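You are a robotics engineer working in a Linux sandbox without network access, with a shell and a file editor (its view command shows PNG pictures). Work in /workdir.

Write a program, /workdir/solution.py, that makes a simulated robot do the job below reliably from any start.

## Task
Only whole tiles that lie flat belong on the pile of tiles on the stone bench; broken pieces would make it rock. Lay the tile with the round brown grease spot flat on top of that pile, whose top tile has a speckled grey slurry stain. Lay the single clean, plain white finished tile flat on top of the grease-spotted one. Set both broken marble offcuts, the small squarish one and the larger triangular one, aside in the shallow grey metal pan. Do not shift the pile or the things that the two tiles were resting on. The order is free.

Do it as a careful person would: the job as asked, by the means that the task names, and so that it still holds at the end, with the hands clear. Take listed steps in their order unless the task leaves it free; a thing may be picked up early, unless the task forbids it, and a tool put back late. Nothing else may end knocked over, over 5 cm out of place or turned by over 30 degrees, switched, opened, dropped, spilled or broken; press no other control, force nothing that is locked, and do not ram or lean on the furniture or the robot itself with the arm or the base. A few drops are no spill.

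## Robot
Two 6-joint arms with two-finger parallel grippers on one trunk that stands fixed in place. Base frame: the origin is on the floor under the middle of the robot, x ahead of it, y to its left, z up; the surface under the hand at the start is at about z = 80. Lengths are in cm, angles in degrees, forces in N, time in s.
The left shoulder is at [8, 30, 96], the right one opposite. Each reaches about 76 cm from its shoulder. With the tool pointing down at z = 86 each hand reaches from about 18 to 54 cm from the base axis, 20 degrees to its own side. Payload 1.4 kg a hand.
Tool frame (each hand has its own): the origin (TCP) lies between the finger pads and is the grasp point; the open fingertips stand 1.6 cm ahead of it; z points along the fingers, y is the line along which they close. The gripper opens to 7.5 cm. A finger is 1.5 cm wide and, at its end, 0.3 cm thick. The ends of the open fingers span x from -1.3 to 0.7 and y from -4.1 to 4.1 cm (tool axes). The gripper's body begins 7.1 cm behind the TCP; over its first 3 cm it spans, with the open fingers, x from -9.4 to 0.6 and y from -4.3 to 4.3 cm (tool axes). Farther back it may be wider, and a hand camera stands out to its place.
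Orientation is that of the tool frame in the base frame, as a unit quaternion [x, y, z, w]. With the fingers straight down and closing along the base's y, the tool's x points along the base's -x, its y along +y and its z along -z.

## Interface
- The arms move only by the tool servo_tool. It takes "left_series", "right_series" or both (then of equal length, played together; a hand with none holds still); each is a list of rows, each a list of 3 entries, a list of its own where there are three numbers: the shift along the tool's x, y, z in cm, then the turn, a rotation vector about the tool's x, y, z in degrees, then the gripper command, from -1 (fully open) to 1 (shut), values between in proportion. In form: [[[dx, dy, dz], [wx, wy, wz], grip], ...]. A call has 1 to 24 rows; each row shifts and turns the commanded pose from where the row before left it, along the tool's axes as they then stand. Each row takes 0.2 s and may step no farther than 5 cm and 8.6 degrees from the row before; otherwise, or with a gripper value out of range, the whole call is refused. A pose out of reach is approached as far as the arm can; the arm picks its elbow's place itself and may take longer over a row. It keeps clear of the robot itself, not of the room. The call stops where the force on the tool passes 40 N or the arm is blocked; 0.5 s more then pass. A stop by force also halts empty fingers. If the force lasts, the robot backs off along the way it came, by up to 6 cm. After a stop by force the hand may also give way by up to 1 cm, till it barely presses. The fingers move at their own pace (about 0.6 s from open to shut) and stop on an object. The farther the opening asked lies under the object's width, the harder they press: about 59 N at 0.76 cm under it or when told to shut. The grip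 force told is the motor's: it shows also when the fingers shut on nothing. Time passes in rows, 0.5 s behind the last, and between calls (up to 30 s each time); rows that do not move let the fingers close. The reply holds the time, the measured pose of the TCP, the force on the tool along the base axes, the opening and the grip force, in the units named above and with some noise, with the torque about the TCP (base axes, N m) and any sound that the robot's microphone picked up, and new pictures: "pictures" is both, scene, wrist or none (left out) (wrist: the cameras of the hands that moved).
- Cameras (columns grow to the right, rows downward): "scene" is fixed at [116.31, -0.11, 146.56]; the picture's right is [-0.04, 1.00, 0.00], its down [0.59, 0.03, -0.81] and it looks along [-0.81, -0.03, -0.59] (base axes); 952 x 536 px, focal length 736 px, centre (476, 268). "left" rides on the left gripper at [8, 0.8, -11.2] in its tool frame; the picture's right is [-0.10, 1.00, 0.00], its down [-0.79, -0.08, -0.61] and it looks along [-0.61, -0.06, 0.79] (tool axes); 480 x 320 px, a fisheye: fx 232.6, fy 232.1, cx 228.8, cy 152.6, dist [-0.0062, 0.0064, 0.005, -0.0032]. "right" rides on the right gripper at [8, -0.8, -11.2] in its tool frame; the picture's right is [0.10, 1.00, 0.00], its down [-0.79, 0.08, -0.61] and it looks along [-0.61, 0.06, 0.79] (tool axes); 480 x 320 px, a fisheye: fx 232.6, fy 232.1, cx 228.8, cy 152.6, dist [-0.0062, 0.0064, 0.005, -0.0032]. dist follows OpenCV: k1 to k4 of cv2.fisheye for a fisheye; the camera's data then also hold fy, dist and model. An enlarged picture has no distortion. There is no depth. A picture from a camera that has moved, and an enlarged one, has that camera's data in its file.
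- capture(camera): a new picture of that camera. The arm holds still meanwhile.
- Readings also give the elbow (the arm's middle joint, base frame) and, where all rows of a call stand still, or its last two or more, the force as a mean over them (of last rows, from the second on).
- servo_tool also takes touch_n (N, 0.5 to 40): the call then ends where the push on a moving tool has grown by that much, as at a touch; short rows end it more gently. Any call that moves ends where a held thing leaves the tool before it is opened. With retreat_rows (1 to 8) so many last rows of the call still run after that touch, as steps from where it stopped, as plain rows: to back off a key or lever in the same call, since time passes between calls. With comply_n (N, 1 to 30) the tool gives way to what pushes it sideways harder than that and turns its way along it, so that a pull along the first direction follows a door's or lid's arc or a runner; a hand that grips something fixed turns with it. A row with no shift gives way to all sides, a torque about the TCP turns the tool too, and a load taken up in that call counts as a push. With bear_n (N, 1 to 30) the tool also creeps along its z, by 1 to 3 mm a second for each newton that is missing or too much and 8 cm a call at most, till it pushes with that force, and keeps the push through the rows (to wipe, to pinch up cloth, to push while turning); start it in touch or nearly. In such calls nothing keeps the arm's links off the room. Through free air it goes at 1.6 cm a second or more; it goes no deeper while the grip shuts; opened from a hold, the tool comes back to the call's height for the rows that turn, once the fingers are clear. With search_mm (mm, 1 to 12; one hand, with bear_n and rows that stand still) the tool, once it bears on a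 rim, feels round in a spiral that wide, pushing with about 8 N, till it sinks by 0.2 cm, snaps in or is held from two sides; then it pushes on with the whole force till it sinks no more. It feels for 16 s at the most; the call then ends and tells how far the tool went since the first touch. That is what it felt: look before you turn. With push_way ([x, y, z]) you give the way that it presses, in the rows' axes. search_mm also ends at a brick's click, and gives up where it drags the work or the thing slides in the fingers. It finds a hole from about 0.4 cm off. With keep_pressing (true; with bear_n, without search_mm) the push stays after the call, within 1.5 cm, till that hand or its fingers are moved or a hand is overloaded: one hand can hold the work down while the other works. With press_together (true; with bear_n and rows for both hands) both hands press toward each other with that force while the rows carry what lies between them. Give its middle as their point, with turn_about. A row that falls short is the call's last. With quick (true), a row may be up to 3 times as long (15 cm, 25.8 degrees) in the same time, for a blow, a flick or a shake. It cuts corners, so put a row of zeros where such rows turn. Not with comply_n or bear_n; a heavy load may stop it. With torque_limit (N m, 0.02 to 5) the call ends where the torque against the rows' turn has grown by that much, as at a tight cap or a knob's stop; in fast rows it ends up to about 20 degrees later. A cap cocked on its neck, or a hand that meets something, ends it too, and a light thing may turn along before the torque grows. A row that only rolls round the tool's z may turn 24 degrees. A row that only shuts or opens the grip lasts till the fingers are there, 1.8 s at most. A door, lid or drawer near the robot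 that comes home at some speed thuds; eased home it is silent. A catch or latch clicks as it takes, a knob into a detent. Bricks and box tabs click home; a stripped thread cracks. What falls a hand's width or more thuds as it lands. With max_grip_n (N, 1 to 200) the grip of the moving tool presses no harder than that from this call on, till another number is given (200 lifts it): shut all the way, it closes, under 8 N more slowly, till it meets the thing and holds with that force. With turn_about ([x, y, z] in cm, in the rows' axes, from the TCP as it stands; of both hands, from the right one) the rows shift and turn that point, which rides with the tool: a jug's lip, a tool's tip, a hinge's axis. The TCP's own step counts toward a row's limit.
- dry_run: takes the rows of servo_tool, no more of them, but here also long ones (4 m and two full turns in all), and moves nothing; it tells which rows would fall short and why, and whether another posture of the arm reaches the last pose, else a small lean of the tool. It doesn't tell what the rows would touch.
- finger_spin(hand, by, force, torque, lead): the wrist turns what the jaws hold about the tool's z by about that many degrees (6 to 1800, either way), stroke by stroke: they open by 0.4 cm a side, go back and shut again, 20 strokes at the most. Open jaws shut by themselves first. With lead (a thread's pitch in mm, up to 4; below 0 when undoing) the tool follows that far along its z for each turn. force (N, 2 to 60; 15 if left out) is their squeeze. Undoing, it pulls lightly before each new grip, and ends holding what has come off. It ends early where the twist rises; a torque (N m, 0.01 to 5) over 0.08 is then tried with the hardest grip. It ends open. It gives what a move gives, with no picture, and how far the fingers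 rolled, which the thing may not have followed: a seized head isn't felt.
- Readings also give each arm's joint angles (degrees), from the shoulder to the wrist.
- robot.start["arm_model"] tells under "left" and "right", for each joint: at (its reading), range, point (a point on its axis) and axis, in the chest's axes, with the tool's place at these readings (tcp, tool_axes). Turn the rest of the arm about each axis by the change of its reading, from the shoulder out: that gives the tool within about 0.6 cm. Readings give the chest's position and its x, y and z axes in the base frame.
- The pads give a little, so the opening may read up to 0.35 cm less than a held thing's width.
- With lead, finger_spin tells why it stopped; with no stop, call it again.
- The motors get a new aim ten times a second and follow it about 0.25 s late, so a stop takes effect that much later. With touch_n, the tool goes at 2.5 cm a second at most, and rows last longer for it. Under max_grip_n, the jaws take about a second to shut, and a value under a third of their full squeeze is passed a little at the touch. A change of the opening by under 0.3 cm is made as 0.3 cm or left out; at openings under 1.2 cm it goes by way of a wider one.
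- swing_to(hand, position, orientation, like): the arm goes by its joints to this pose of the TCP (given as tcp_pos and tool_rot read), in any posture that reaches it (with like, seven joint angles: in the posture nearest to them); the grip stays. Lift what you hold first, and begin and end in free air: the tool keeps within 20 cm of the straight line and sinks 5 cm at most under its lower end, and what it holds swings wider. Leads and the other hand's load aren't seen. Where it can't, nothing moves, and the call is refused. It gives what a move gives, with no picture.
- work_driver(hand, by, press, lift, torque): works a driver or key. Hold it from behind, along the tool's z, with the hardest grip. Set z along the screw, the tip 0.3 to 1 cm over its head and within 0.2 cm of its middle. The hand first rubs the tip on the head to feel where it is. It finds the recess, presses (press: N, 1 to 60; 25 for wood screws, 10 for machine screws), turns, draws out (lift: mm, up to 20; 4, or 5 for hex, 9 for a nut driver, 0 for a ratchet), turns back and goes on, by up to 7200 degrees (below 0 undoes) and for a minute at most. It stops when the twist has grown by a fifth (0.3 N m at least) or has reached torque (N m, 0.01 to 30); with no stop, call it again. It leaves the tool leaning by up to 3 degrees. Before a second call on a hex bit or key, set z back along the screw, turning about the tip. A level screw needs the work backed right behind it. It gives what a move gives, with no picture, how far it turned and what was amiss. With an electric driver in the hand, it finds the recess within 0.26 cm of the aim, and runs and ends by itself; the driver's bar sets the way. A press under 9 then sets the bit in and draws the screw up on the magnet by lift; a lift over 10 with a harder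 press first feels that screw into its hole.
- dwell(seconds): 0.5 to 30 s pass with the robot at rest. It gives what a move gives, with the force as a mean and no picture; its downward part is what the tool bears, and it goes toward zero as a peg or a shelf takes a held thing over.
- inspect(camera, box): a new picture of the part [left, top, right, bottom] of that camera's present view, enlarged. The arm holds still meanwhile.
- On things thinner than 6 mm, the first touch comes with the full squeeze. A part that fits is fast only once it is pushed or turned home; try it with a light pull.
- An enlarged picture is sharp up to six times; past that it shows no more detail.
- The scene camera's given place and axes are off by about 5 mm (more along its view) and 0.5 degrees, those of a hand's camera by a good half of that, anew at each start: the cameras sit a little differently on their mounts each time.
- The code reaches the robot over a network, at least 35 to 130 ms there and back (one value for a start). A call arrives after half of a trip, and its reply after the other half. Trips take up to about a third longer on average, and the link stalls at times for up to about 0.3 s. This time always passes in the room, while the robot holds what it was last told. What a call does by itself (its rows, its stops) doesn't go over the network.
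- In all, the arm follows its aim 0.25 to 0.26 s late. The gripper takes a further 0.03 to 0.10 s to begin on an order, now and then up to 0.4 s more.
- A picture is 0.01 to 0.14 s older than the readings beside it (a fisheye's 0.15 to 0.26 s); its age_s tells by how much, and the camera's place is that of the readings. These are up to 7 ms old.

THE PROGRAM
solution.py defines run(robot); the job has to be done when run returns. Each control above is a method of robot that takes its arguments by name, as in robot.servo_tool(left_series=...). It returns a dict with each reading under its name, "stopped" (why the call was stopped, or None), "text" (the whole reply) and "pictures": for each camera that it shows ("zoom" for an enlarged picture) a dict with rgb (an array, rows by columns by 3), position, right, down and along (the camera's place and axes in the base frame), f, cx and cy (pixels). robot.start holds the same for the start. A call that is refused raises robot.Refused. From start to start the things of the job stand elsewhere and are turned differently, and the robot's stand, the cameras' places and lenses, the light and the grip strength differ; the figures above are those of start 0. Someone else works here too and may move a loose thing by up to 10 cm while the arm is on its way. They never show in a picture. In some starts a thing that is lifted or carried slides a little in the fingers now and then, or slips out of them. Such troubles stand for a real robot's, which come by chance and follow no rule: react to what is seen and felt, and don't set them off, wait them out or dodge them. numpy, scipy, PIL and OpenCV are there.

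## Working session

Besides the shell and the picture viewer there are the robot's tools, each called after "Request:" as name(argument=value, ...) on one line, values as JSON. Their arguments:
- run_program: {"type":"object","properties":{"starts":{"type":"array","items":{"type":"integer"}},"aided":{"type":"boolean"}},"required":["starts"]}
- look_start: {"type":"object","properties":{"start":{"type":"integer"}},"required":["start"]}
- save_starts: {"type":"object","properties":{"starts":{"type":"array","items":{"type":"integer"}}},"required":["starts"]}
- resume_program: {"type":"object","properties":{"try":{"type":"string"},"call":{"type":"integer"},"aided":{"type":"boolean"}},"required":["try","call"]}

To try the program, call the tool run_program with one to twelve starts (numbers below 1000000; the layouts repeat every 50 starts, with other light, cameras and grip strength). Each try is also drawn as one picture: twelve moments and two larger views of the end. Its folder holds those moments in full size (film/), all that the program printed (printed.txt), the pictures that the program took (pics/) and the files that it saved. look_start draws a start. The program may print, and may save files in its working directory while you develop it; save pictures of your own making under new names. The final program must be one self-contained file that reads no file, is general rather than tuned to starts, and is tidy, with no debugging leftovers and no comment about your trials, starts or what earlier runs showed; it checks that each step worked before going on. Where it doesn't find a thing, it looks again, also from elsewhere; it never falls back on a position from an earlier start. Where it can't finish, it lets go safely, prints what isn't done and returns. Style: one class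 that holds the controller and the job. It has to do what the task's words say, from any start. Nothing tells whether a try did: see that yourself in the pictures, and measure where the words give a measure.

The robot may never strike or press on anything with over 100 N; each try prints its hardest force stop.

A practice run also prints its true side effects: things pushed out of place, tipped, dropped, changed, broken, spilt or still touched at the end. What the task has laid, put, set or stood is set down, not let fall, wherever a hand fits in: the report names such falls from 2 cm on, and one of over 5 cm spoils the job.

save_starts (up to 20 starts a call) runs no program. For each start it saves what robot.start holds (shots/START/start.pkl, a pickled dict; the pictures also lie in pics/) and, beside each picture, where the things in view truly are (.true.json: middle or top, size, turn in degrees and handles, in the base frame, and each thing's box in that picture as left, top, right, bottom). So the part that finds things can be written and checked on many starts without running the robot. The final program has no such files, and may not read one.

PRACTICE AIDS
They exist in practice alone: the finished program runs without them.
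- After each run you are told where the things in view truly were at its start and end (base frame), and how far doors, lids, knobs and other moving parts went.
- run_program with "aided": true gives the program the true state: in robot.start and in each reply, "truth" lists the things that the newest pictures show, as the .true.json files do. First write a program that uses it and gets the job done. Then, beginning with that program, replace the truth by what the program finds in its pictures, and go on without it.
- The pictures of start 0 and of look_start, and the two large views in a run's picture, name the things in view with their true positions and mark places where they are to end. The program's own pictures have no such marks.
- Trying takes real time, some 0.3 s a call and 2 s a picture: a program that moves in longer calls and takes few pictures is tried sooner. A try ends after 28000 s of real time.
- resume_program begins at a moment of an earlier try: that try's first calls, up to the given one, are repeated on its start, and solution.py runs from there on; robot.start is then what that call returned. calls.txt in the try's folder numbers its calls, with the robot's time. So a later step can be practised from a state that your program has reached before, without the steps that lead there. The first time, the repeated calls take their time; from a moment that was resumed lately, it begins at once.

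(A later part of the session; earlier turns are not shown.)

```bash
cd /workdir; tail -20 runs/014_start18/dev.txt; echo; tail -20 runs/014_start18/printed.txt; cat devjob.py; cat devsol.py; wc -l src/*.py
```

```text
  File "/workdir/main.py", line 1595, in work
    if self.attempt(self.survey) or self.attempt(self.survey):
       ~~~~~~~~~~~~^^^^^^^^^^^^^
  File "/workdir/main.py", line 1587, in attempt
    step(*arguments)
    ~~~~^^^^^^^^^^^^
  File "/workdir/main.py", line 869, in survey
    if self.fit_faces(views, need):
       ~~~~~~~~~~~~~~^^^^^^^^^^^^^
  File "/workdir/main.py", line 780, in fit_faces
    shares.setdefault(face.name, []).extend(self.observe(view, [face]).values())
                                            ~~~~~~~~~~~~^^^^^^^^^^^^^^
  File "/workdir/devjob.py", line 38, in observe
    print(' obs',self.calls,view.source[0],'' if view.source=='scene' else 'd%.1f'%norm(step_between(before[view.source],self.tool(view.source))[:3]),' | '.join('%s %.2f %s'%(t.name[:4] if t.kind in('marble','offcut') else t.kind,sh[t.name],self.err(t)) for t in things if t.name in sh))
                                                                                                                                                      ~~~~~~~~~~^^^^^^^^^^^^^^^^^^^^^^^^^^^^^^^^^^^^^^^^^^^^^^^^^^^^^^^^^^^^^^^^^^^^^^^^^^^^^^^^^^^^^^^^^^^^^^^^^^^^^^^^^^^^^^^^^^^^^^^^^^^^^^
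  File "/workdir/devjob.py", line 38, in <genexpr>
    print(' obs',self.calls,view.source[0],'' if view.source=='scene' else 'd%.1f'%norm(step_between(before[view.source],self.tool(view.source))[:3]),' | '.join('%s %.2f %s'%(t.name[:4] if t.kind in('marble','offcut') else t.kind,sh[t.name],self.err(t)) for t in things if t.name in sh))
                                                                                                                                                                               ~~~~~~^^^^
TypeError: 'int' object is not subscriptable
END calls 27 t=8 cpu 11

Traceback (most recent call last):
END calls 27 t=8 cpu 11

import sys;sys.path.insert(0,'/workdir')
from off import *
import os,traceback,copy
def named(lst):
    d={}
    for t in lst:
        n={'slurry-stained tile':'pile','settling pan':'pan','drying rack':'rack','spare polishing wheel':'wheel'}.get(t['name'],t['name'])
        if n=='marble offcut': n='small offcut' if max(t['size'])<5 else 'triangular offcut'
        d[n]=t
    return d
class Dev(TileJob):
    n=0;calls=0;T={};log=[];draw=True
    def call(self,control,**a):
        self.calls+=1
        if self.calls>1500: raise SystemExit('too many calls')
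        if not hasattr(self,'cmd'): self.cmd={h:self.reading(h) for h in HANDS};self.soft=[]
        r=super().call(control,**a)
        for h in HANDS:
            for d,w,g in a.get(h+'_series',[]): self.cmd[h]=self.cmd[h]@pose(d,turn(w))
            if h+'_series' in a: self.soft.append((self.calls,h,self.joints_for(h,self.cmd[h]),self.joints_for(h,self.reading(h)),self.strains(h,self.reading(h))[2],place(self.tool(h))))
        if control in('capture','inspect'):
            if 'truth' in r:
                tr=r['truth'];self.T={**self.T,**named(tr['things'] if isinstance(tr,dict) else tr)}
            self.log.append((control,a,{k:v for k,v in r.items() if k!='text'},self.calls,copy.deepcopy({k:getattr(self,k) for k in('state','doubt','things','arms','stacked','setbacks','T')})))
        if r.get('stopped'): print('   STOPPED',self.calls,r['stopped'])
        return r
    def err(self,t):
        n={'rack':'rack','wheel':'wheel'}.get(t.kind,t.name)
        if n not in self.T: return ''
        T=self.T[n];w=self.where(t);c=apply(w,np.array([[0,0,-(t.height if t.name!='pile' else 1)/2]]))[0]
        return '%s/%.1f'%(np.round(c-T['centre'],2),(heading(w)+(0 if t.name in OFFCUTS else 90)-T['yaw']+90)%180-90)+(' tilt %.1f/%s'%(np.degrees(np.arccos(min(1,w[2,2]))),T['tilt']) if T['tilt'] or w[2,2]<.9999 else '')
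    def observe(self,view,things,**k):
        things=list(things);before={h:self.tool(h) for h in HANDS}
        sh=super().observe(view,things,**k)
        self.n+=1
        if not sh: return sh
        if self.draw: cv2.imwrite('o%04d_%s.jpg'%(self.calls,view.source),overlay(self,view,[t for t in self.things.values() if t.kind!='pan'],2 if view.source!='scene' else 1))
        print(' obs',self.calls,view.source[0],'' if view.source=='scene' else 'd%.1f'%norm(step_between(before[view.source],self.tool(view.source))[:3]),' | '.join('%s %.2f %s'%(t.name[:4] if t.kind in('marble','offcut') else t.kind,sh[t.name],self.err(t)) for t in things if t.name in sh))
        return sh
    def reach(self,hand,goal,pace=2.,settle=0):
        super().reach(hand,goal,pace,settle)
        print(' reach',hand,'call',self.calls,place(goal),'miss',step_between(goal,self.tool(hand)),'F',self.reply[hand+'_contact_force'],'w',self.width(hand))
    def grip(self,hand,opening,steps=1):
        a=self.tool(hand);super().grip(hand,opening,steps)
        print(' grip',hand,'call',self.calls,opening,'->',self.width(hand),self.reply[hand+'_grip_force'],'moved',step_between(a,self.tool(hand)),'F',self.reply[hand+'_contact_force'])
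    def bear(self,hand,share):
        a=self.tool(hand);r=super().bear(hand,share)
        print(' bear',hand,'call',self.calls,share,'moved',step_between(a,self.tool(hand)),'F',self.reply[hand+'_contact_force'],self.reply[hand+'_grip_force']);return r
    def dump(self): pickle.dump((self.robot.start,self.log),open('log.pkl','wb'));pickle.dump(self.soft,open('soft.pkl','wb'))

    def find_pan(self,views):
        r=super().find_pan(views);print('FIND pan',self.calls,len(views),r,r and self.err(self.things['pan']));return r
    def confirm_pan(self,v):
        r=super().confirm_pan(v);print('FIND confirm pan',self.calls,r,self.err(self.things['pan']));return r
    def find_offcut(self,name,views):
        r=super().find_offcut(name,views);print('FIND',name,self.calls,len(views),r,r and self.err(self.things[name]));return r
    def find_tile(self,name,views):
        r=super().find_tile(name,views);print('FIND',name,self.calls,len(views),r,r and self.err(self.things[name]));return r
for _n in 'take_tile lay_tile release_tile push_tile take_offcut set_offcut_down review put_back bring'.split():
    def _w(self,*a,_n=_n,**k):
        print('##',_n,self.calls,'t=%.0f'%self.reply['t'],[getattr(x,'name',x) for x in a if not isinstance(x,np.ndarray)]);return getattr(TileJob,_n)(self,*a,**k)
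    setattr(Dev,_n,_w)
def devrun(robot,draw=True):
    sys.stdout=open('dev.txt','w',buffering=1)
    j=Dev(robot);j.draw=draw;t0=time.process_time()
    try: j.work()
    except (Exception,SystemExit): traceback.print_exc(file=sys.stdout)
    print('END calls',j.calls,'t=%.0f'%j.reply['t'],'cpu %.0f'%(time.process_time()-t0))
    j.dump();sys.stdout.close();sys.stdout=sys.__stdout__
    print(''.join(l for l in open('dev.txt') if l.startswith(('Setback','Not done','Done','END','Traceback','   STOP')))[-1200:])

def snap(run,s,call):
    st,log=logged(run,s);j=Dev(Record(start=st));j.draw=False
    for c,a,r,n,d in log:
        if n==call:
            j.__dict__.update(d);j.reply=r;j.calls=n
            return j,j.view(a['camera'],r['pictures']['zoom' if c=='inspect' else a['camera']])
import sys;sys.path.insert(0,'/workdir')
from devjob import *
def run(robot): devrun(robot)
  237 src/00_head.py
  141 src/10_kin.py
  286 src/20_est.py
  235 src/30_find.py
   73 src/40_space.py
  183 src/50_move.py
  223 src/60_tiles.py
  141 src/70_offcuts.py
   92 src/80_job.py
 1611 total
```

```bash
cd /workdir; sed -i 's/t.name\[:4\]/str(t.name)[:4]/' devjob.py; cat src/00_head.py src/10_kin.py
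```

```text
"""Lay two whole tiles on the pile and set two offcuts aside in the pan.

The tiles are wider than the jaws, so each is pinched by its faces where it overhangs
its support, laid on the pile with the pinched end overhanging, and pushed flush.
The offcuts are picked up from above.

One Kalman filter holds the places of all things and the errors of the arms and cameras;
every picture updates it by matching the things' edges.  Lengths are in cm, angles in
degrees, and a pose is a 4 x 4 matrix in the base frame.
"""
from collections import Counter
from itertools import product
from types import SimpleNamespace as Record

import cv2
import numpy as np
from scipy.ndimage import gaussian_filter, gaussian_filter1d, map_coordinates, maximum_filter, maximum_filter1d
from scipy.spatial.transform import Rotation

HANDS = ("left", "right")
SIDES = {"left": 1, "right": -1}
JOINTS = [0, 1, 3, 4, 5, 6]
UP = np.array([0.0, 0.0, 1.0])
BENCH = 80.0
SLAB = 1.0
OPEN = 7.5
ROW = (4.9, 8.5)


def rectangle(length, width):
    return np.array([[1, 1], [-1, 1], [-1, -1], [1, -1]]) * [length / 2, width / 2]


# Outlines run anticlockwise about a thing's origin, which is the middle of its top face.
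TILE = rectangle(15.0, 12.0)
PAN = rectangle(16.7, 12.7)
PAN_HEIGHT, PAN_FLOOR, PAN_WALL = 2.2, 0.2, 0.4
RACK = rectangle(15.0, 16.4)
WHEEL = 5.0 * np.array([[np.cos(a), np.sin(a)] for a in np.arange(24) * np.pi / 12])
OFFCUTS = {
    "triangular offcut": np.array([[-4.68, -1.63], [5.22, -1.63], [-0.54, 3.26]]),
    "small offcut": np.array([[-1.71, -1.23], [1.96, -1.23], [1.47, 1.62], [-1.99, 0.78]]),
}
TILES = ("grease-spotted tile", "finished tile")
TILE_MASS, OFFCUT_MASS = 0.49, 0.05
TIPS = np.arange(0, 15.1, 2.5)
RUN_UP = 2.5
TRUNK = (rectangle(22.0, 90.0), 0.0, 93.0)
UNSURVEYED = (rectangle(60.0, 120.0) + [65, 0], BENCH, BENCH + 15)

# The part of the bench that is searched for loose things, and the places (with yaw and pitch)
# from which the left hand looks over it; the right hand's are their mirror images.
WITHIN_REACH = (20, 64, -54, 46)
TILE_REGION = (28, 84, -50, 56)
OUTLOOKS = [((44, 20, 28), -10, 62), ((37, 9, 23), -25, 79), ((34, 30, 21), 0, 85)]

# The share of a thing's visible edges that must be found for it to count as seen.
FOUND = 0.55

# How often in all the job may be taken up anew.
ATTEMPTS = 24

# A finger is a wedge-shaped plate.  By tool z: its far edge in x, and its thickness.
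FINGER_Z = [-6.7, -4.9, -4.4, -3.6, -1.0, 1.6]
FINGER_X = [-9.4, -9.4, -7.0, -5.5, -3.0, -0.55]
FINGER_THICK = [2.3, 2.3, 2.0, 1.6, 0.7, 0.3]
FINGER_EDGE = 0.6
FINGER_TIP = 1.6

# Degrees that each joint's motor yields per N m, and by which friction holds the joint back.
SOFTNESS = np.array([0.72, 0.72, 0.72, 5.7, 5.7, 5.7])
FRICTION = np.array([0.15, 0.55, 0.35, 0.2, 0.2, 0.2])

# Standard deviations that the filter starts with.
ARM_DOUBT = [1.5] * 6 + [0.1, 0.15, 0.4, 0.5, 0.8] + [0.6] * 3 + [0.7] * 3 + [0.15] * 3
ARM_GIVE = [0.05, 0.05, 0.5, 0.7, 0.5]
DRIFT_DOUBT = [0.15] * 3 + [0.3] * 3
MOUNT_DOUBT = [0.25] * 3 + [0.3] * 3
SCENE_DOUBT = [0.7] * 3 + [0.5] * 3


# ------------------------------------------------------------------ geometry

def turn(vector):
    """Rotation matrices of rotation vectors."""
    vector = np.array(vector, float)
    matrix = Rotation.from_rotvec(vector.reshape(-1, 3), degrees=True).as_matrix()
    return matrix.reshape(vector.shape + (3,))


def pose(position=(0, 0, 0), rotation=np.eye(3)):
    position, rotation = np.asarray(position, float), np.asarray(rotation)
    result = np.zeros(np.broadcast_shapes(position.shape[:-1], rotation.shape[:-2]) + (4, 4))
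    result[..., :3, :3], result[..., :3, 3], result[..., 3, 3] = rotation, position, 1.0
    return result


def hand_pose(position, yaw, pitch, roll=0):
    """A tool that points to the yaw and dips by the pitch; unrolled, its jaws close sideways."""
    return pose(position, turn(yaw * UP) @ turn([0, 90 + pitch, 0]) @ turn(roll * UP))


def place(poses):
    return poses[..., :3, 3]


def axes(poses):
    return poses[..., :3, :3]


def heading(poses):
    return np.degrees(np.arctan2(poses[..., 1, 0], poses[..., 0, 0]))


def apply(poses, points):
    return points @ np.swapaxes(axes(poses), -1, -2) + place(poses)[..., None, :]


def shifted(poses, shift):
    return pose(place(poses) + shift, axes(poses))


def nudged(poses, step):
    """Poses shifted and turned about their own origins by six-vectors in base axes."""
    return pose(place(poses) + step[..., :3], turn(step[..., 3:]) @ axes(poses))


def levelled(where):
    """A tile's pose laid level, with its x axis pointing away from the robot."""
    return pose(place(where), turn(((heading(where) + 90) % 180 - 90) * UP))


def tipped(where, pivot, angle):
    """A tile's pose with the near end raised about a line on its underside, at x = pivot."""
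    hinge = pose([pivot, 0, -SLAB])
    return where @ hinge @ pose(rotation=turn([0, angle, 0])) @ np.linalg.inv(hinge)


def step_between(start, end):
    """The six-vector by which start must be nudged to become end."""
    rotation = axes(end) @ np.swapaxes(axes(start), -1, -2)
    vector = Rotation.from_matrix(rotation.reshape(-1, 3, 3)).as_rotvec(degrees=True)
    return np.concatenate([place(end) - place(start), vector.reshape(rotation.shape[:-1])], -1)


def lever(arm):
    """How a nudge of one pose moves another that rides on it at the given offset."""
    matrix = np.eye(6)
    matrix[:3, 3:] = np.radians(np.cross(np.eye(3), arm)).T
    return matrix


def norm(vectors):
    return np.linalg.norm(vectors, axis=-1)


def unit(vectors):
    return vectors / (norm(vectors)[..., None] + 1e-9)


def at_height(outline, z):
    return np.concatenate([outline, np.full(outline.shape[:-1] + (1,), float(z))], -1)


def around(where, reach):
    """The square region about a pose, as its bounds in x and y."""
    x, y, _ = place(where)
    return x - reach, x + reach, y - reach, y + reach


def outward(outline):
    """Outward normals of an outline's sides."""
    sides = unit(np.roll(outline, -1, 0) - outline)
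    return np.stack([sides[:, 1], -sides[:, 0]], -1)


def outside(outline, points):
    """How far points lie outside a convex outline; below zero inside."""
    normals = outward(outline)
    return (points[..., :2] @ normals.T - (normals * outline).sum(1)).max(-1)


def distance(solid, points):
    """Signed distance of points from an upright prism (outline, bottom, top)."""
    outline, bottom, top = solid
    beside = outside(outline, points)
    over = np.maximum(points[..., 2] - top, bottom - points[..., 2])
    return (np.hypot(np.maximum(beside, 0), np.maximum(over, 0))
            + np.minimum(np.maximum(beside, over), 0))


def pixels(picture, camera, points):
    """Where points show in a picture taken from the camera pose."""
    local = (points - place(camera)) @ axes(camera)
    if "dist" in picture:
        radius = norm(local[..., :2]) + 1e-9
        angle = np.arctan2(radius, local[..., 2])
        bend = 1 + sum(k * angle ** (2 * i + 2) for i, k in enumerate(picture["dist"]))
        scale = np.where(angle < 1.08, angle * bend, 9.0) / radius
    else:
        scale = 1 / np.maximum(local[..., 2], 1e-3)
    focal = [picture["f"], picture.get("fy", picture["f"])]
    return local[..., :2] * scale[..., None] * focal + [picture["cx"] - 0.5, picture["cy"] - 0.5]


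def in_frame(image, spots, border=3):
    return ((spots > border) & (spots < np.array(image.shape[1::-1]) - 1 - border)).all(-1)


def sample(image, spots):
    return map_coordinates(image, [spots[..., 1], spots[..., 0]], order=1, mode="nearest")


class Setback(Exception):
    """A step did not work out and has to be tried anew."""


class TileJob:
    """The controller of both arms and the job that they do."""

    def __init__(self, robot):
        self.robot = robot
        self.reply = robot.start
        self.random = np.random.default_rng(0)
        self.state, self.doubt = np.zeros(0), np.zeros((0, 0))
        self.scene_slot = self.new_slot(SCENE_DOUBT)
        self.scene = robot.start["pictures"]["scene"]
        self.arms = {hand: self.describe_arm(hand) for hand in HANDS}
        self.things = {}
        self.stacked = []
        self.setbacks = Counter()

    @property
    def top(self):
        """The name of the pile's uppermost tile that lies flush."""
        return ("pile", *self.stacked)[-1]

    # -------------------------------------------------------------- kinematics

    def describe_arm(self, hand):
        start = self.robot.start
        model = start["arm_model"][hand]
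        chest = pose(start["chest position"], np.transpose(start["chest axes"]))
        arm = Record(
            at=np.array(model["at"])[JOINTS],
            limits=np.array(model["range"])[JOINTS],
            points=apply(chest, np.array(model["point"])[JOINTS]),
            axes=unit(np.array(model["axis"])[JOINTS] @ axes(chest).T),
            tool=chest @ pose(model["tcp"], Rotation.from_matrix(
                np.transpose(model["tool_axes"])).as_matrix()),
            slot=self.new_slot(ARM_DOUBT + DRIFT_DOUBT),
            mount_slot=self.new_slot(MOUNT_DOUBT),
            opening=OPEN, load=None, borne=0.0, lead=np.zeros(6), seen_at=self.reading(hand))
        self.state[arm.slot[6:11]] = ARM_GIVE
        reach = np.linalg.lstsq(np.c_[arm.axes[4], -arm.axes[5]],
                                arm.points[5] - arm.points[4], rcond=None)[0]
        wrist = arm.points[4] + reach[0] * arm.axes[4]
        arm.wrist = (wrist - place(arm.tool)) @ axes(arm.tool)
        arm.links = norm(np.diff([*arm.points[1:4], wrist], axis=0))
        pointing = arm.tool[:3, 2]
        arm.signs = np.sign([arm.axes[0, 2], 1, 1, 1,
                             arm.axes[4] @ np.cross(pointing, arm.axes[1]),
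                             arm.axes[5] @ pointing])
        arm.zero = arm.at - arm.signs * self.link_angles(arm, arm.tool)
        arm.mount = np.linalg.inv(self.reading(hand)) @ self.stated_camera(start["pictures"][hand])
        return arm

    @staticmethod
    def link_angles(arm, tools):
        """Closed-form angles between the links; not a number where out of reach."""
        wrist = place(tools) + axes(tools) @ arm.wrist - arm.points[0]
        swing = np.arctan2(wrist[..., 1], wrist[..., 0])
        ahead = np.stack([np.cos(swing), np.sin(swing), 0 * swing], -1)
        side = np.cross(UP, ahead)
        along_side = np.einsum("...i,...ij->...j", side, axes(tools))
        pitch = np.arctan2((tools[..., :3, 2] * ahead).sum(-1), tools[..., 2, 2])
        pitch = (pitch + np.pi / 2) % (2 * np.pi) - np.pi / 2
        upper, fore, last = arm.links
        shoulder = arm.points[1] - arm.points[0]
        out = norm(wrist[..., :2]) - norm(shoulder[:2]) - last * np.sin(pitch)
        high = wrist[..., 2] - shoulder[2] - last * np.cos(pitch)
        cosine = (out ** 2 + high ** 2 - upper ** 2 - fore ** 2) / (2 * upper * fore)
        elbow = np.arccos(np.where(np.abs(cosine) < 1, cosine, np.nan))
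        lift = np.arctan2(out, high) - np.arctan2(fore * np.sin(elbow), upper + fore * np.cos(elbow))
        return np.degrees(np.stack([
            swing, lift, elbow, pitch - lift - elbow,
            np.arcsin(np.clip(along_side[..., 2], -1, 1)),
            np.arctan2(along_side[..., 0], along_side[..., 1])], -1))

    def joints_for(self, hand, tools):
        arm = self.arms[hand]
        return arm.zero + arm.signs * self.link_angles(arm, tools)

    def forward(self, hand, joints):
        """Tool poses, and the joints' points and axes, at these joint angles."""
        arm = self.arms[hand]
        moved, points, directions = pose(np.zeros(joints.shape[:-1] + (3,))), [], []
        for i, (point, axis) in enumerate(zip(arm.points, arm.axes)):
            points.append(axes(moved) @ point + place(moved))
            directions.append(axes(moved) @ axis)
            rotation = turn(axis * (joints[..., i:i + 1] - arm.at[i]))
            moved = moved @ pose(point - rotation @ point, rotation)
        return moved @ arm.tool, np.stack(points, -2), np.stack(directions, -2)

    def leeway(self, hand, tools, tiles=None):
        """Degrees that the joints have to spare when the hand is truly at these poses, also
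        while they bear tiles at the given poses."""
        low, high = self.arms[hand].limits.T + [[0, 0, 28, 0, 12, 0], [0, 0, 0, 0, -12, 0]]
        readings = self.to_reading(hand, tools)
        aims = [self.joints_for(hand, readings)]
        if tiles is not None:
            aims.append(aims[0] - SOFTNESS * self.strains(hand, readings, (TILE_MASS, place(tiles)))[2])
        return np.nan_to_num(np.minimum(aims - low, high - aims).min((0, -1)), nan=-90)

    def stretch(self, hand, tools):
        """A cost for reaching far out, where the joints' friction and give tell most."""
        return 0.6 * np.maximum(norm((place(tools) - self.arms[hand].points[0])[..., :2]) - 54, 0)

    # -------------------------------------------------------------- readings and their errors

    def reading(self, hand):
        rotation = Rotation.from_quat(self.reply[hand + "_tool_rot"]).as_matrix()
        return pose(self.reply[hand + "_tcp_pos"], rotation)

    def width(self, hand):
        return self.reply[hand + "_width"]

    def strains(self, hand, tools, burden=None):
        """How a degree at each joint nudges the tool, and the joints' torques in N m from the
        arm's own weight and from its load or a supposed burden (mass, centre)."""
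        arm = self.arms[hand]
        joints = self.joints_for(hand, tools)
        _, points, directions = self.forward(hand, np.where(np.isnan(joints), arm.at, joints))
        swings = np.radians(np.cross(directions, place(tools)[..., None, :] - points))

        def torques(link, mass, centre):
            moments = np.cross(centre[..., None, :] - points, -0.0981 * mass * UP)
            return (moments * directions).sum(-1) * (np.arange(6) <= link)

        own = (torques(1, 1.5, points[..., 1:3, :].mean(-2)) + torques(2, 1.0, points[..., 2:4, :].mean(-2))
               + torques(3, 0.9, place(tools @ pose(arm.wrist)))
               + torques(5, 0.7, place(tools @ pose([-4.4, 0, -8.5]))))
        if burden is None and arm.load:
            burden = arm.borne * arm.load.mass, place(tools @ arm.load.pose)
        load = torques(5, *burden) if burden else 0 * own
        return np.concatenate([swings, directions], -1), own, load

    def error_basis(self, hand, tools):
        """How each of an arm's error terms nudges the tool: joint offsets, give under weight,
        the place of the arm's foot, the place of the TCP and a slow drift."""
        swings, own, load = self.strains(hand, tools)
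        eye = np.broadcast_to(np.eye(3), axes(tools).shape)
        shifts, turns = np.concatenate([eye, 0 * eye], -1), np.concatenate([0 * eye, eye], -1)
        span = place(tools)[..., None, :] - self.arms[hand].points[0]
        foot = np.concatenate([np.radians(np.cross(eye, span)), eye], -1)
        tip = np.concatenate([np.swapaxes(axes(tools), -1, -2), 0 * eye], -1)
        give = (swings * (own + load)[..., None])[..., 1:, :]
        return np.swapaxes(np.concatenate([swings, give, shifts, foot, tip, shifts, turns], -2), -1, -2)

    def to_command(self, hand, tools, leads=0):
        """Where to aim so that the soft joints bring a loaded hand to these readings, with the
        joints' aims running ahead by the leads."""
        swings, _, load = self.strains(hand, tools)
        return nudged(tools, (swings * (leads - load * SOFTNESS)[..., None]).sum(-2))

    def to_true(self, hand, tools):
        return nudged(tools, self.error_basis(hand, tools) @ self.state[self.arms[hand].slot])

    def to_reading(self, hand, tools, rounds=1):
        guess = tools
        for _ in range(rounds):
            guess = nudged(tools, -self.error_basis(hand, guess) @ self.state[self.arms[hand].slot])
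        return guess

    def tool(self, hand):
        """Where the hand truly is."""
        return self.to_true(hand, self.reading(hand))
```

```bash
cd /workdir; cat src/20_est.py
```

```text
    # -------------------------------------------------------------- the filter

    def new_slot(self, deviations):
        slot = len(self.state) + np.arange(len(deviations))
        self.state = np.pad(self.state, (0, len(slot)))
        self.doubt = np.pad(self.doubt, (0, len(slot)))
        self.doubt[slot, slot] = np.square(deviations)
        return slot

    def set_doubt(self, thing, deviations):
        """Forget how well a thing's pose was known."""
        self.doubt[thing.slot], self.doubt[:, thing.slot] = 0, 0
        self.doubt[thing.slot, thing.slot] = np.square(deviations)

    def loosen(self, thing, deviations):
        """Allow that a thing has moved a little; a held one turns about the TCP."""
        gain = (lever(place(thing.pose)) if thing.holder else np.eye(6)) * deviations
        self.doubt[np.ix_(thing.slot, thing.slot)] += gain @ gain.T

    def add_thing(self, name, kind, outline, height, where, deviations, mass=0.0):
        slot = self.things[name].slot if name in self.things else self.new_slot(deviations)
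        thing = Record(name=name, kind=kind, outline=outline, height=height, pose=where,
                       slot=slot, mass=mass, holder=None)
        self.things[name] = thing
        self.set_doubt(thing, deviations)
        return thing

    def where(self, thing):
        return thing.pose if thing.holder is None else self.tool(thing.holder) @ thing.pose

    def age_drift(self, hand):
        """The farther an arm has moved, the less is known of its drift."""
        arm, now = self.arms[hand], self.reading(hand)
        step = step_between(arm.seen_at, now)
        keep = np.exp(-(norm(step[:3]) + 0.3 * norm(step[3:]) + 0.5) / 25)
        drift = arm.slot[-6:]
        self.state[drift] *= keep
        self.doubt[drift] *= keep
        self.doubt[:, drift] *= keep
        self.doubt[drift, drift] += (1 - keep ** 2) * np.square(DRIFT_DOUBT)
        arm.seen_at = now

    def hand_gain(self, hand, point):
        """How the filter's state nudges a pose that rides on the hand at this point."""
        gain = np.zeros((6, len(self.state)))
        reading = self.reading(hand)
        gain[:, self.arms[hand].slot] = lever(point - place(reading)) @ self.error_basis(hand, reading)
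        return gain

    def thing_gain(self, thing):
        if thing.holder is None:
            gain, frame = np.zeros((6, len(self.state))), np.eye(3)
        else:
            gain = self.hand_gain(thing.holder, place(self.where(thing)))
            frame = axes(self.tool(thing.holder))
        gain[:, thing.slot] = np.kron(np.eye(2), frame)
        return gain

    @staticmethod
    def stated_camera(picture):
        frame = np.transpose([picture["right"], picture["down"], picture["along"]])
        return pose(picture["position"], Rotation.from_matrix(frame).as_matrix())

    def camera(self, source):
        """Where a camera truly is."""
        if source == "scene":
            return nudged(self.stated_camera(self.scene), self.state[self.scene_slot])
        arm = self.arms[source]
        return self.tool(source) @ nudged(arm.mount, self.state[arm.mount_slot])

    def camera_gain(self, source):
        if source == "scene":
            gain = np.zeros((6, len(self.state)))
            gain[:, self.scene_slot] = np.eye(6)
        else:
            gain = self.hand_gain(source, place(self.camera(source)))
            gain[:, self.arms[source].mount_slot] = np.kron(np.eye(2), axes(self.tool(source)))
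        return gain

    def correct(self, change):
        """Add a change to the state; the things' shares go straight into their poses."""
        self.state = self.state + change
        for thing in self.things.values():
            thing.pose = nudged(thing.pose, self.state[thing.slot])
            self.state[thing.slot] = 0

    # -------------------------------------------------------------- matching edges

    def view(self, source, picture):
        """A picture as channels in which the edges of each kind of thing have about unit contrast."""
        rgb = cv2.GaussianBlur(picture["rgb"].astype(np.float32), (0, 0), 0.6)
        grey = rgb.mean(2)
        tint = np.median(rgb[..., 2]) / np.median(rgb[..., 0])
        wood = (tint * rgb[..., 0] - rgb[..., 2]) / (grey + 25)
        channels = {"marble": grey / 35, "offcut": np.log(grey + 10) / 0.35, "pan": np.log(grey + 10) / 0.12,
                    "rack": np.minimum(wood, 0.35) / 0.1, "wheel": -grey / 14}
        return self.refresh(Record(source=source, picture=picture, reply=self.reply,
                                   rgb=rgb, grey=grey, channels=channels))

    def refresh(self, view):
        """Note in a view where its camera and the arms now are."""
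        view.camera = self.camera(view.source)
        view.arms = {hand: self.arm_balls(hand, self.tool(hand), self.width(hand)) for hand in HANDS}
        return view

    def edges(self, thing, eye):
        """The edges of a thing that show from the eye, as start, end and a direction that
        points to the edge's outer side, in the thing's own axes."""
        top, foot = at_height(thing.outline, 0), at_height(thing.outline, -thing.height)
        normals = at_height(outward(thing.outline), 0)
        facing = ((eye - top) * normals).sum(1) > 0
        found = []
        for i, normal in enumerate(normals):
            j = (i + 1) % len(top)
            if thing.kind != "wheel" and eye[2] > 0.5 and not (thing.kind == "rack" and facing[i]):
                found.append((top[i], top[j], normal))
            if facing[i] and thing.height <= SLAB:
                found.append((foot[i], foot[j], -UP))
                if eye[2] <= 0.5:
                    found.append((top[i], top[j], UP))
            if facing[i] != facing[j] and thing.kind in ("rack", "wheel"):
                found.append((top[j], foot[j] + 1.2 * UP, normals[j if facing[i] else i]))
        return found

    def edge_points(self, view, thing):
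        """Points along a thing's edges that nothing hides, each with its edge's directions."""
        where = self.where(thing)
        rows = []
        for start, end, out in self.edges(thing, place(np.linalg.inv(where) @ view.camera)):
            count = int(np.clip(norm(end - start) * 2, 8, 20))
            rows += [(start + share * (end - start), unit(end - start), out)
                     for share in np.linspace(0.08, 0.92, count)]
        rows = np.array(rows).reshape(-1, 3, 3)
        return rows[self.visible(view, apply(where, rows[:, 0]), thing)]

    def visible(self, view, points, own=None):
        """Which points lie in the picture with no arm and no other thing in front of them."""
        eye = place(view.camera)
        rays, reach = unit(eye - points), norm(eye - points)
        path = points[:, None] + np.geomspace(0.5, 24, 22)[:, None] * rays[:, None]
        within = np.geomspace(0.5, 24, 22) < reach[:, None]
        result = ~in_frame(view.grey, pixels(view.picture, view.camera, points))
        for thing in self.things.values():
            if thing is not own and thing.kind != "pan":
                result |= ((distance(self.prism(thing), path) < 0.02) & within).any(1)
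        for hand, (centres, radii) in view.arms.items():
            offsets = centres - eye
            radii = np.where(norm(offsets) < radii + 5, 0, radii + (0.55 if hand == view.source else 1.2))
            depth = -rays @ offsets.T
            miss = np.square(offsets).sum(1) - np.square(depth)
            result |= ((miss < radii ** 2) & (depth > 0) & (depth < reach[:, None])).any(1)
        return ~result

    def edge_profiles(self, view, camera, poses, seen, offsets):
        """For each edge point: the contrast at pixel offsets across the edge, and how
        nudges of the camera and of the things move the point across it."""
        profiles, slopes, scales = [], [], []
        for k, (where, (thing, rows)) in enumerate(zip(poses, seen)):
            points = apply(where, rows[:, 0])
            spots = pixels(view.picture, camera, points)
            motion = np.stack([pixels(view.picture, camera, points + 0.01 * axis) - spots
                               for axis in np.eye(3)], 1) / 0.01
            along, out = (np.einsum("ni,nij->nj", rows[:, i] @ axes(where).T, motion) for i in (1, 2))
            across = unit(along[:, ::-1] * [1, -1])
            across *= np.sign((across * out).sum(1))[:, None]
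            push = np.einsum("nij,nj->ni", motion, across)
            slope = np.zeros((len(points), 6 + 6 * len(seen)))
            slope[:, :6] = -np.c_[push, np.radians(np.cross(points - place(camera), push))]
            slope[:, 6 + 6 * k:12 + 6 * k] = np.c_[push, np.radians(np.cross(points - place(where), push))]
            line = spots[:, None] + offsets[:, None] * across[:, None]
            image = view.channels[thing.kind]
            inner = sample(image, line - across[:, None])
            profile = inner - sample(image, line + across[:, None])
            if thing.kind in ("marble", "offcut"):
                white = np.clip(inner - 2.6, 0, 1)
                profile = np.where(rows[:, 2, 2:] == 0, profile * white, np.abs(profile))
            profiles.append(profile * in_frame(image, line, 1))
            slopes.append(slope)
            scales.append(norm(push))
        return np.concatenate(profiles), np.concatenate(slopes), np.concatenate(scales)

    def best_guess(self, merit, offsets, slopes):
        """Anneal over the filter's uncertainty for the nudges that put most points on edges."""
        _, strength, directions = np.linalg.svd(slopes, full_matrices=False)
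        directions = directions[strength > 0.3 * np.sqrt(len(slopes))]
        if not len(directions):
            return np.zeros(slopes.shape[1])
        slopes = slopes @ directions.T
        pitch = offsets[1] - offsets[0]
        crowd = self.random.normal(0, 1.2, (3000, len(directions)))
        crowd[0] = 0
        rows = np.arange(len(slopes))
        for blur in np.geomspace(max(offsets[-1] / 10, 1.0), 0.7, 7):
            soft = gaussian_filter1d(maximum_filter1d(merit, int(blur / pitch) | 1, axis=1),
                                     blur / pitch, axis=1, mode="constant")
            soft[:, [0, -1]] = 0
            index = np.clip((crowd @ slopes.T - offsets[0]) / pitch + 0.5, 0, len(offsets) - 1).astype(int)
            score = soft[rows, index].sum(1) / 4 - np.square(crowd).sum(1) / 2
            best = crowd[np.argsort(-score)[:60]]
            spread = np.linalg.inv(np.eye(len(directions)) + slopes.T @ slopes / (len(rows) * blur ** 2))
            jumps = self.random.multivariate_normal(np.zeros(len(spread)), spread * 0.4, 1500)
            pairs = best[self.random.integers(60, size=(3, 1500))]
            crowd = np.r_[best, pairs[0] + 0.5 * (pairs[1] - pairs[2]) * (np.arange(1500) % 2)[:, None] + jumps]
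        return best[0] @ directions

    def match(self, view, things):
        """Fit the things' edges to a picture.  Gives the fit and, by name, the share of each
        thing's visible edges that was found."""
        camera = view.camera
        seen = [(thing, self.edge_points(view, thing)) for thing in things]
        seen = [(thing, rows) for thing, rows in seen if len(rows) >= 8]
        if not seen:
            return None, {}
        poses = [self.where(thing) for thing, _ in seen]
        gain = np.concatenate([self.camera_gain(view.source)] + [self.thing_gain(t) for t, _ in seen])
        root = np.linalg.cholesky(gain @ self.doubt @ gain.T + 1e-6 * np.eye(len(gain)))

        def profiles_at(guess, offsets):
            steps = (root @ guess).reshape(-1, 6)
            profiles, slopes, scales = self.edge_profiles(
                view, nudged(camera, steps[0]), nudged(np.array(poses), steps[1:]), seen, offsets)
            return profiles, slopes @ root, scales

        guess = np.zeros(len(gain))
        reach = np.clip(3.5 * norm(profiles_at(guess, np.zeros(1))[1]).max(), 5, 90)
        offsets = np.arange(-reach, reach, 0.5)
        profiles, slopes, _ = profiles_at(guess, offsets)
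        worth = np.concatenate([np.where(rows[:, 2, 2] < 0, 0.4, 1.0) for _, rows in seen])
        guess = self.best_guess(worth[:, None] * np.tanh(np.maximum(profiles - 0.1, 0)), offsets, slopes)
        slack = np.concatenate([np.full(len(rows), 0.12 if thing.kind in ("rack", "wheel") else 0.03)
                                for thing, rows in seen])
        for window in (5.0, 3.5, 2.5, 2.0, 2.0):
            offsets = np.arange(-window, window + 0.01, 0.125)
            profiles, slopes, scales = profiles_at(guess, offsets)
            peaks = (profiles[:, 1:-1] >= profiles[:, :-2]) & (profiles[:, 1:-1] > profiles[:, 2:])
            merit = peaks * np.tanh(profiles[:, 1:-1]) * np.exp(-np.square(offsets[1:-1] / window))
            index = merit.argmax(1)
            miss = offsets[index + 1]
            found = (merit.max(1) > 0) & (profiles[np.arange(len(miss)), index + 1] > 0.3)
            noise = np.hypot(0.35, slack * scales)
            change = np.zeros(len(guess))
            for _ in range(4):
                rest = miss - slopes @ change
                weight = found / (1 + np.square(rest / (noise * window / 1.5))) / (8 * noise ** 2)
                information = np.eye(len(guess)) + (slopes.T * weight) @ slopes
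                change = np.linalg.solve(information, (slopes.T * weight) @ miss - guess)
            guess = guess + change
        found &= np.abs(miss - slopes @ change) < np.maximum(2 * noise, 1.0)
        shares = {}
        for (thing, rows), hits in zip(seen, np.split(found, np.cumsum([len(r) for _, r in seen]))):
            level = rows[:, 2, 2] == 0
            shares[thing.name] = max(hits.mean(), hits[level].mean() if level.sum() >= 12 else 0)
        return Record(gain=gain, root=root, guess=guess, information=information), shares

    def observe(self, view, things, need=FOUND):
        """Update the filter with those of the things that the picture shows where they are
        expected.  Gives, by name, the share of edges found; hidden things are left out."""
        if view.source != "scene":
            self.age_drift(view.source)
        self.refresh(view)
        result, things = {}, list(things)
        while things:
            fit, shares = self.match(view, things)
            result.update(shares)
            if not shares:
                break
            worst = min(shares, key=shares.get)
            if shares[worst] >= need:
                link = self.doubt @ np.linalg.solve(fit.root, fit.gain).T
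                self.doubt -= link @ (np.eye(len(fit.guess)) - np.linalg.inv(fit.information)) @ link.T
                self.correct(link @ fit.guess)
                self.refresh(view)
                break
            things = [thing for thing in things if thing.name != worst]
        return result

    def take_in(self, view):
        """Observe all that a picture shows: the tiles together, then each other thing by itself."""
        covered = ("pile", *self.stacked)[:-1]
        things = [thing for name, thing in self.things.items() if name != "pan" and name not in covered]
        tiles = [thing for thing in things if thing.name in ("pile", *TILES) and thing.holder is None]
        shares = self.observe(view, tiles)
        for thing in things:
            if thing.name not in ("pile", *TILES) or thing.holder:
                shares.update(self.observe(view, [thing]))
        return shares
```

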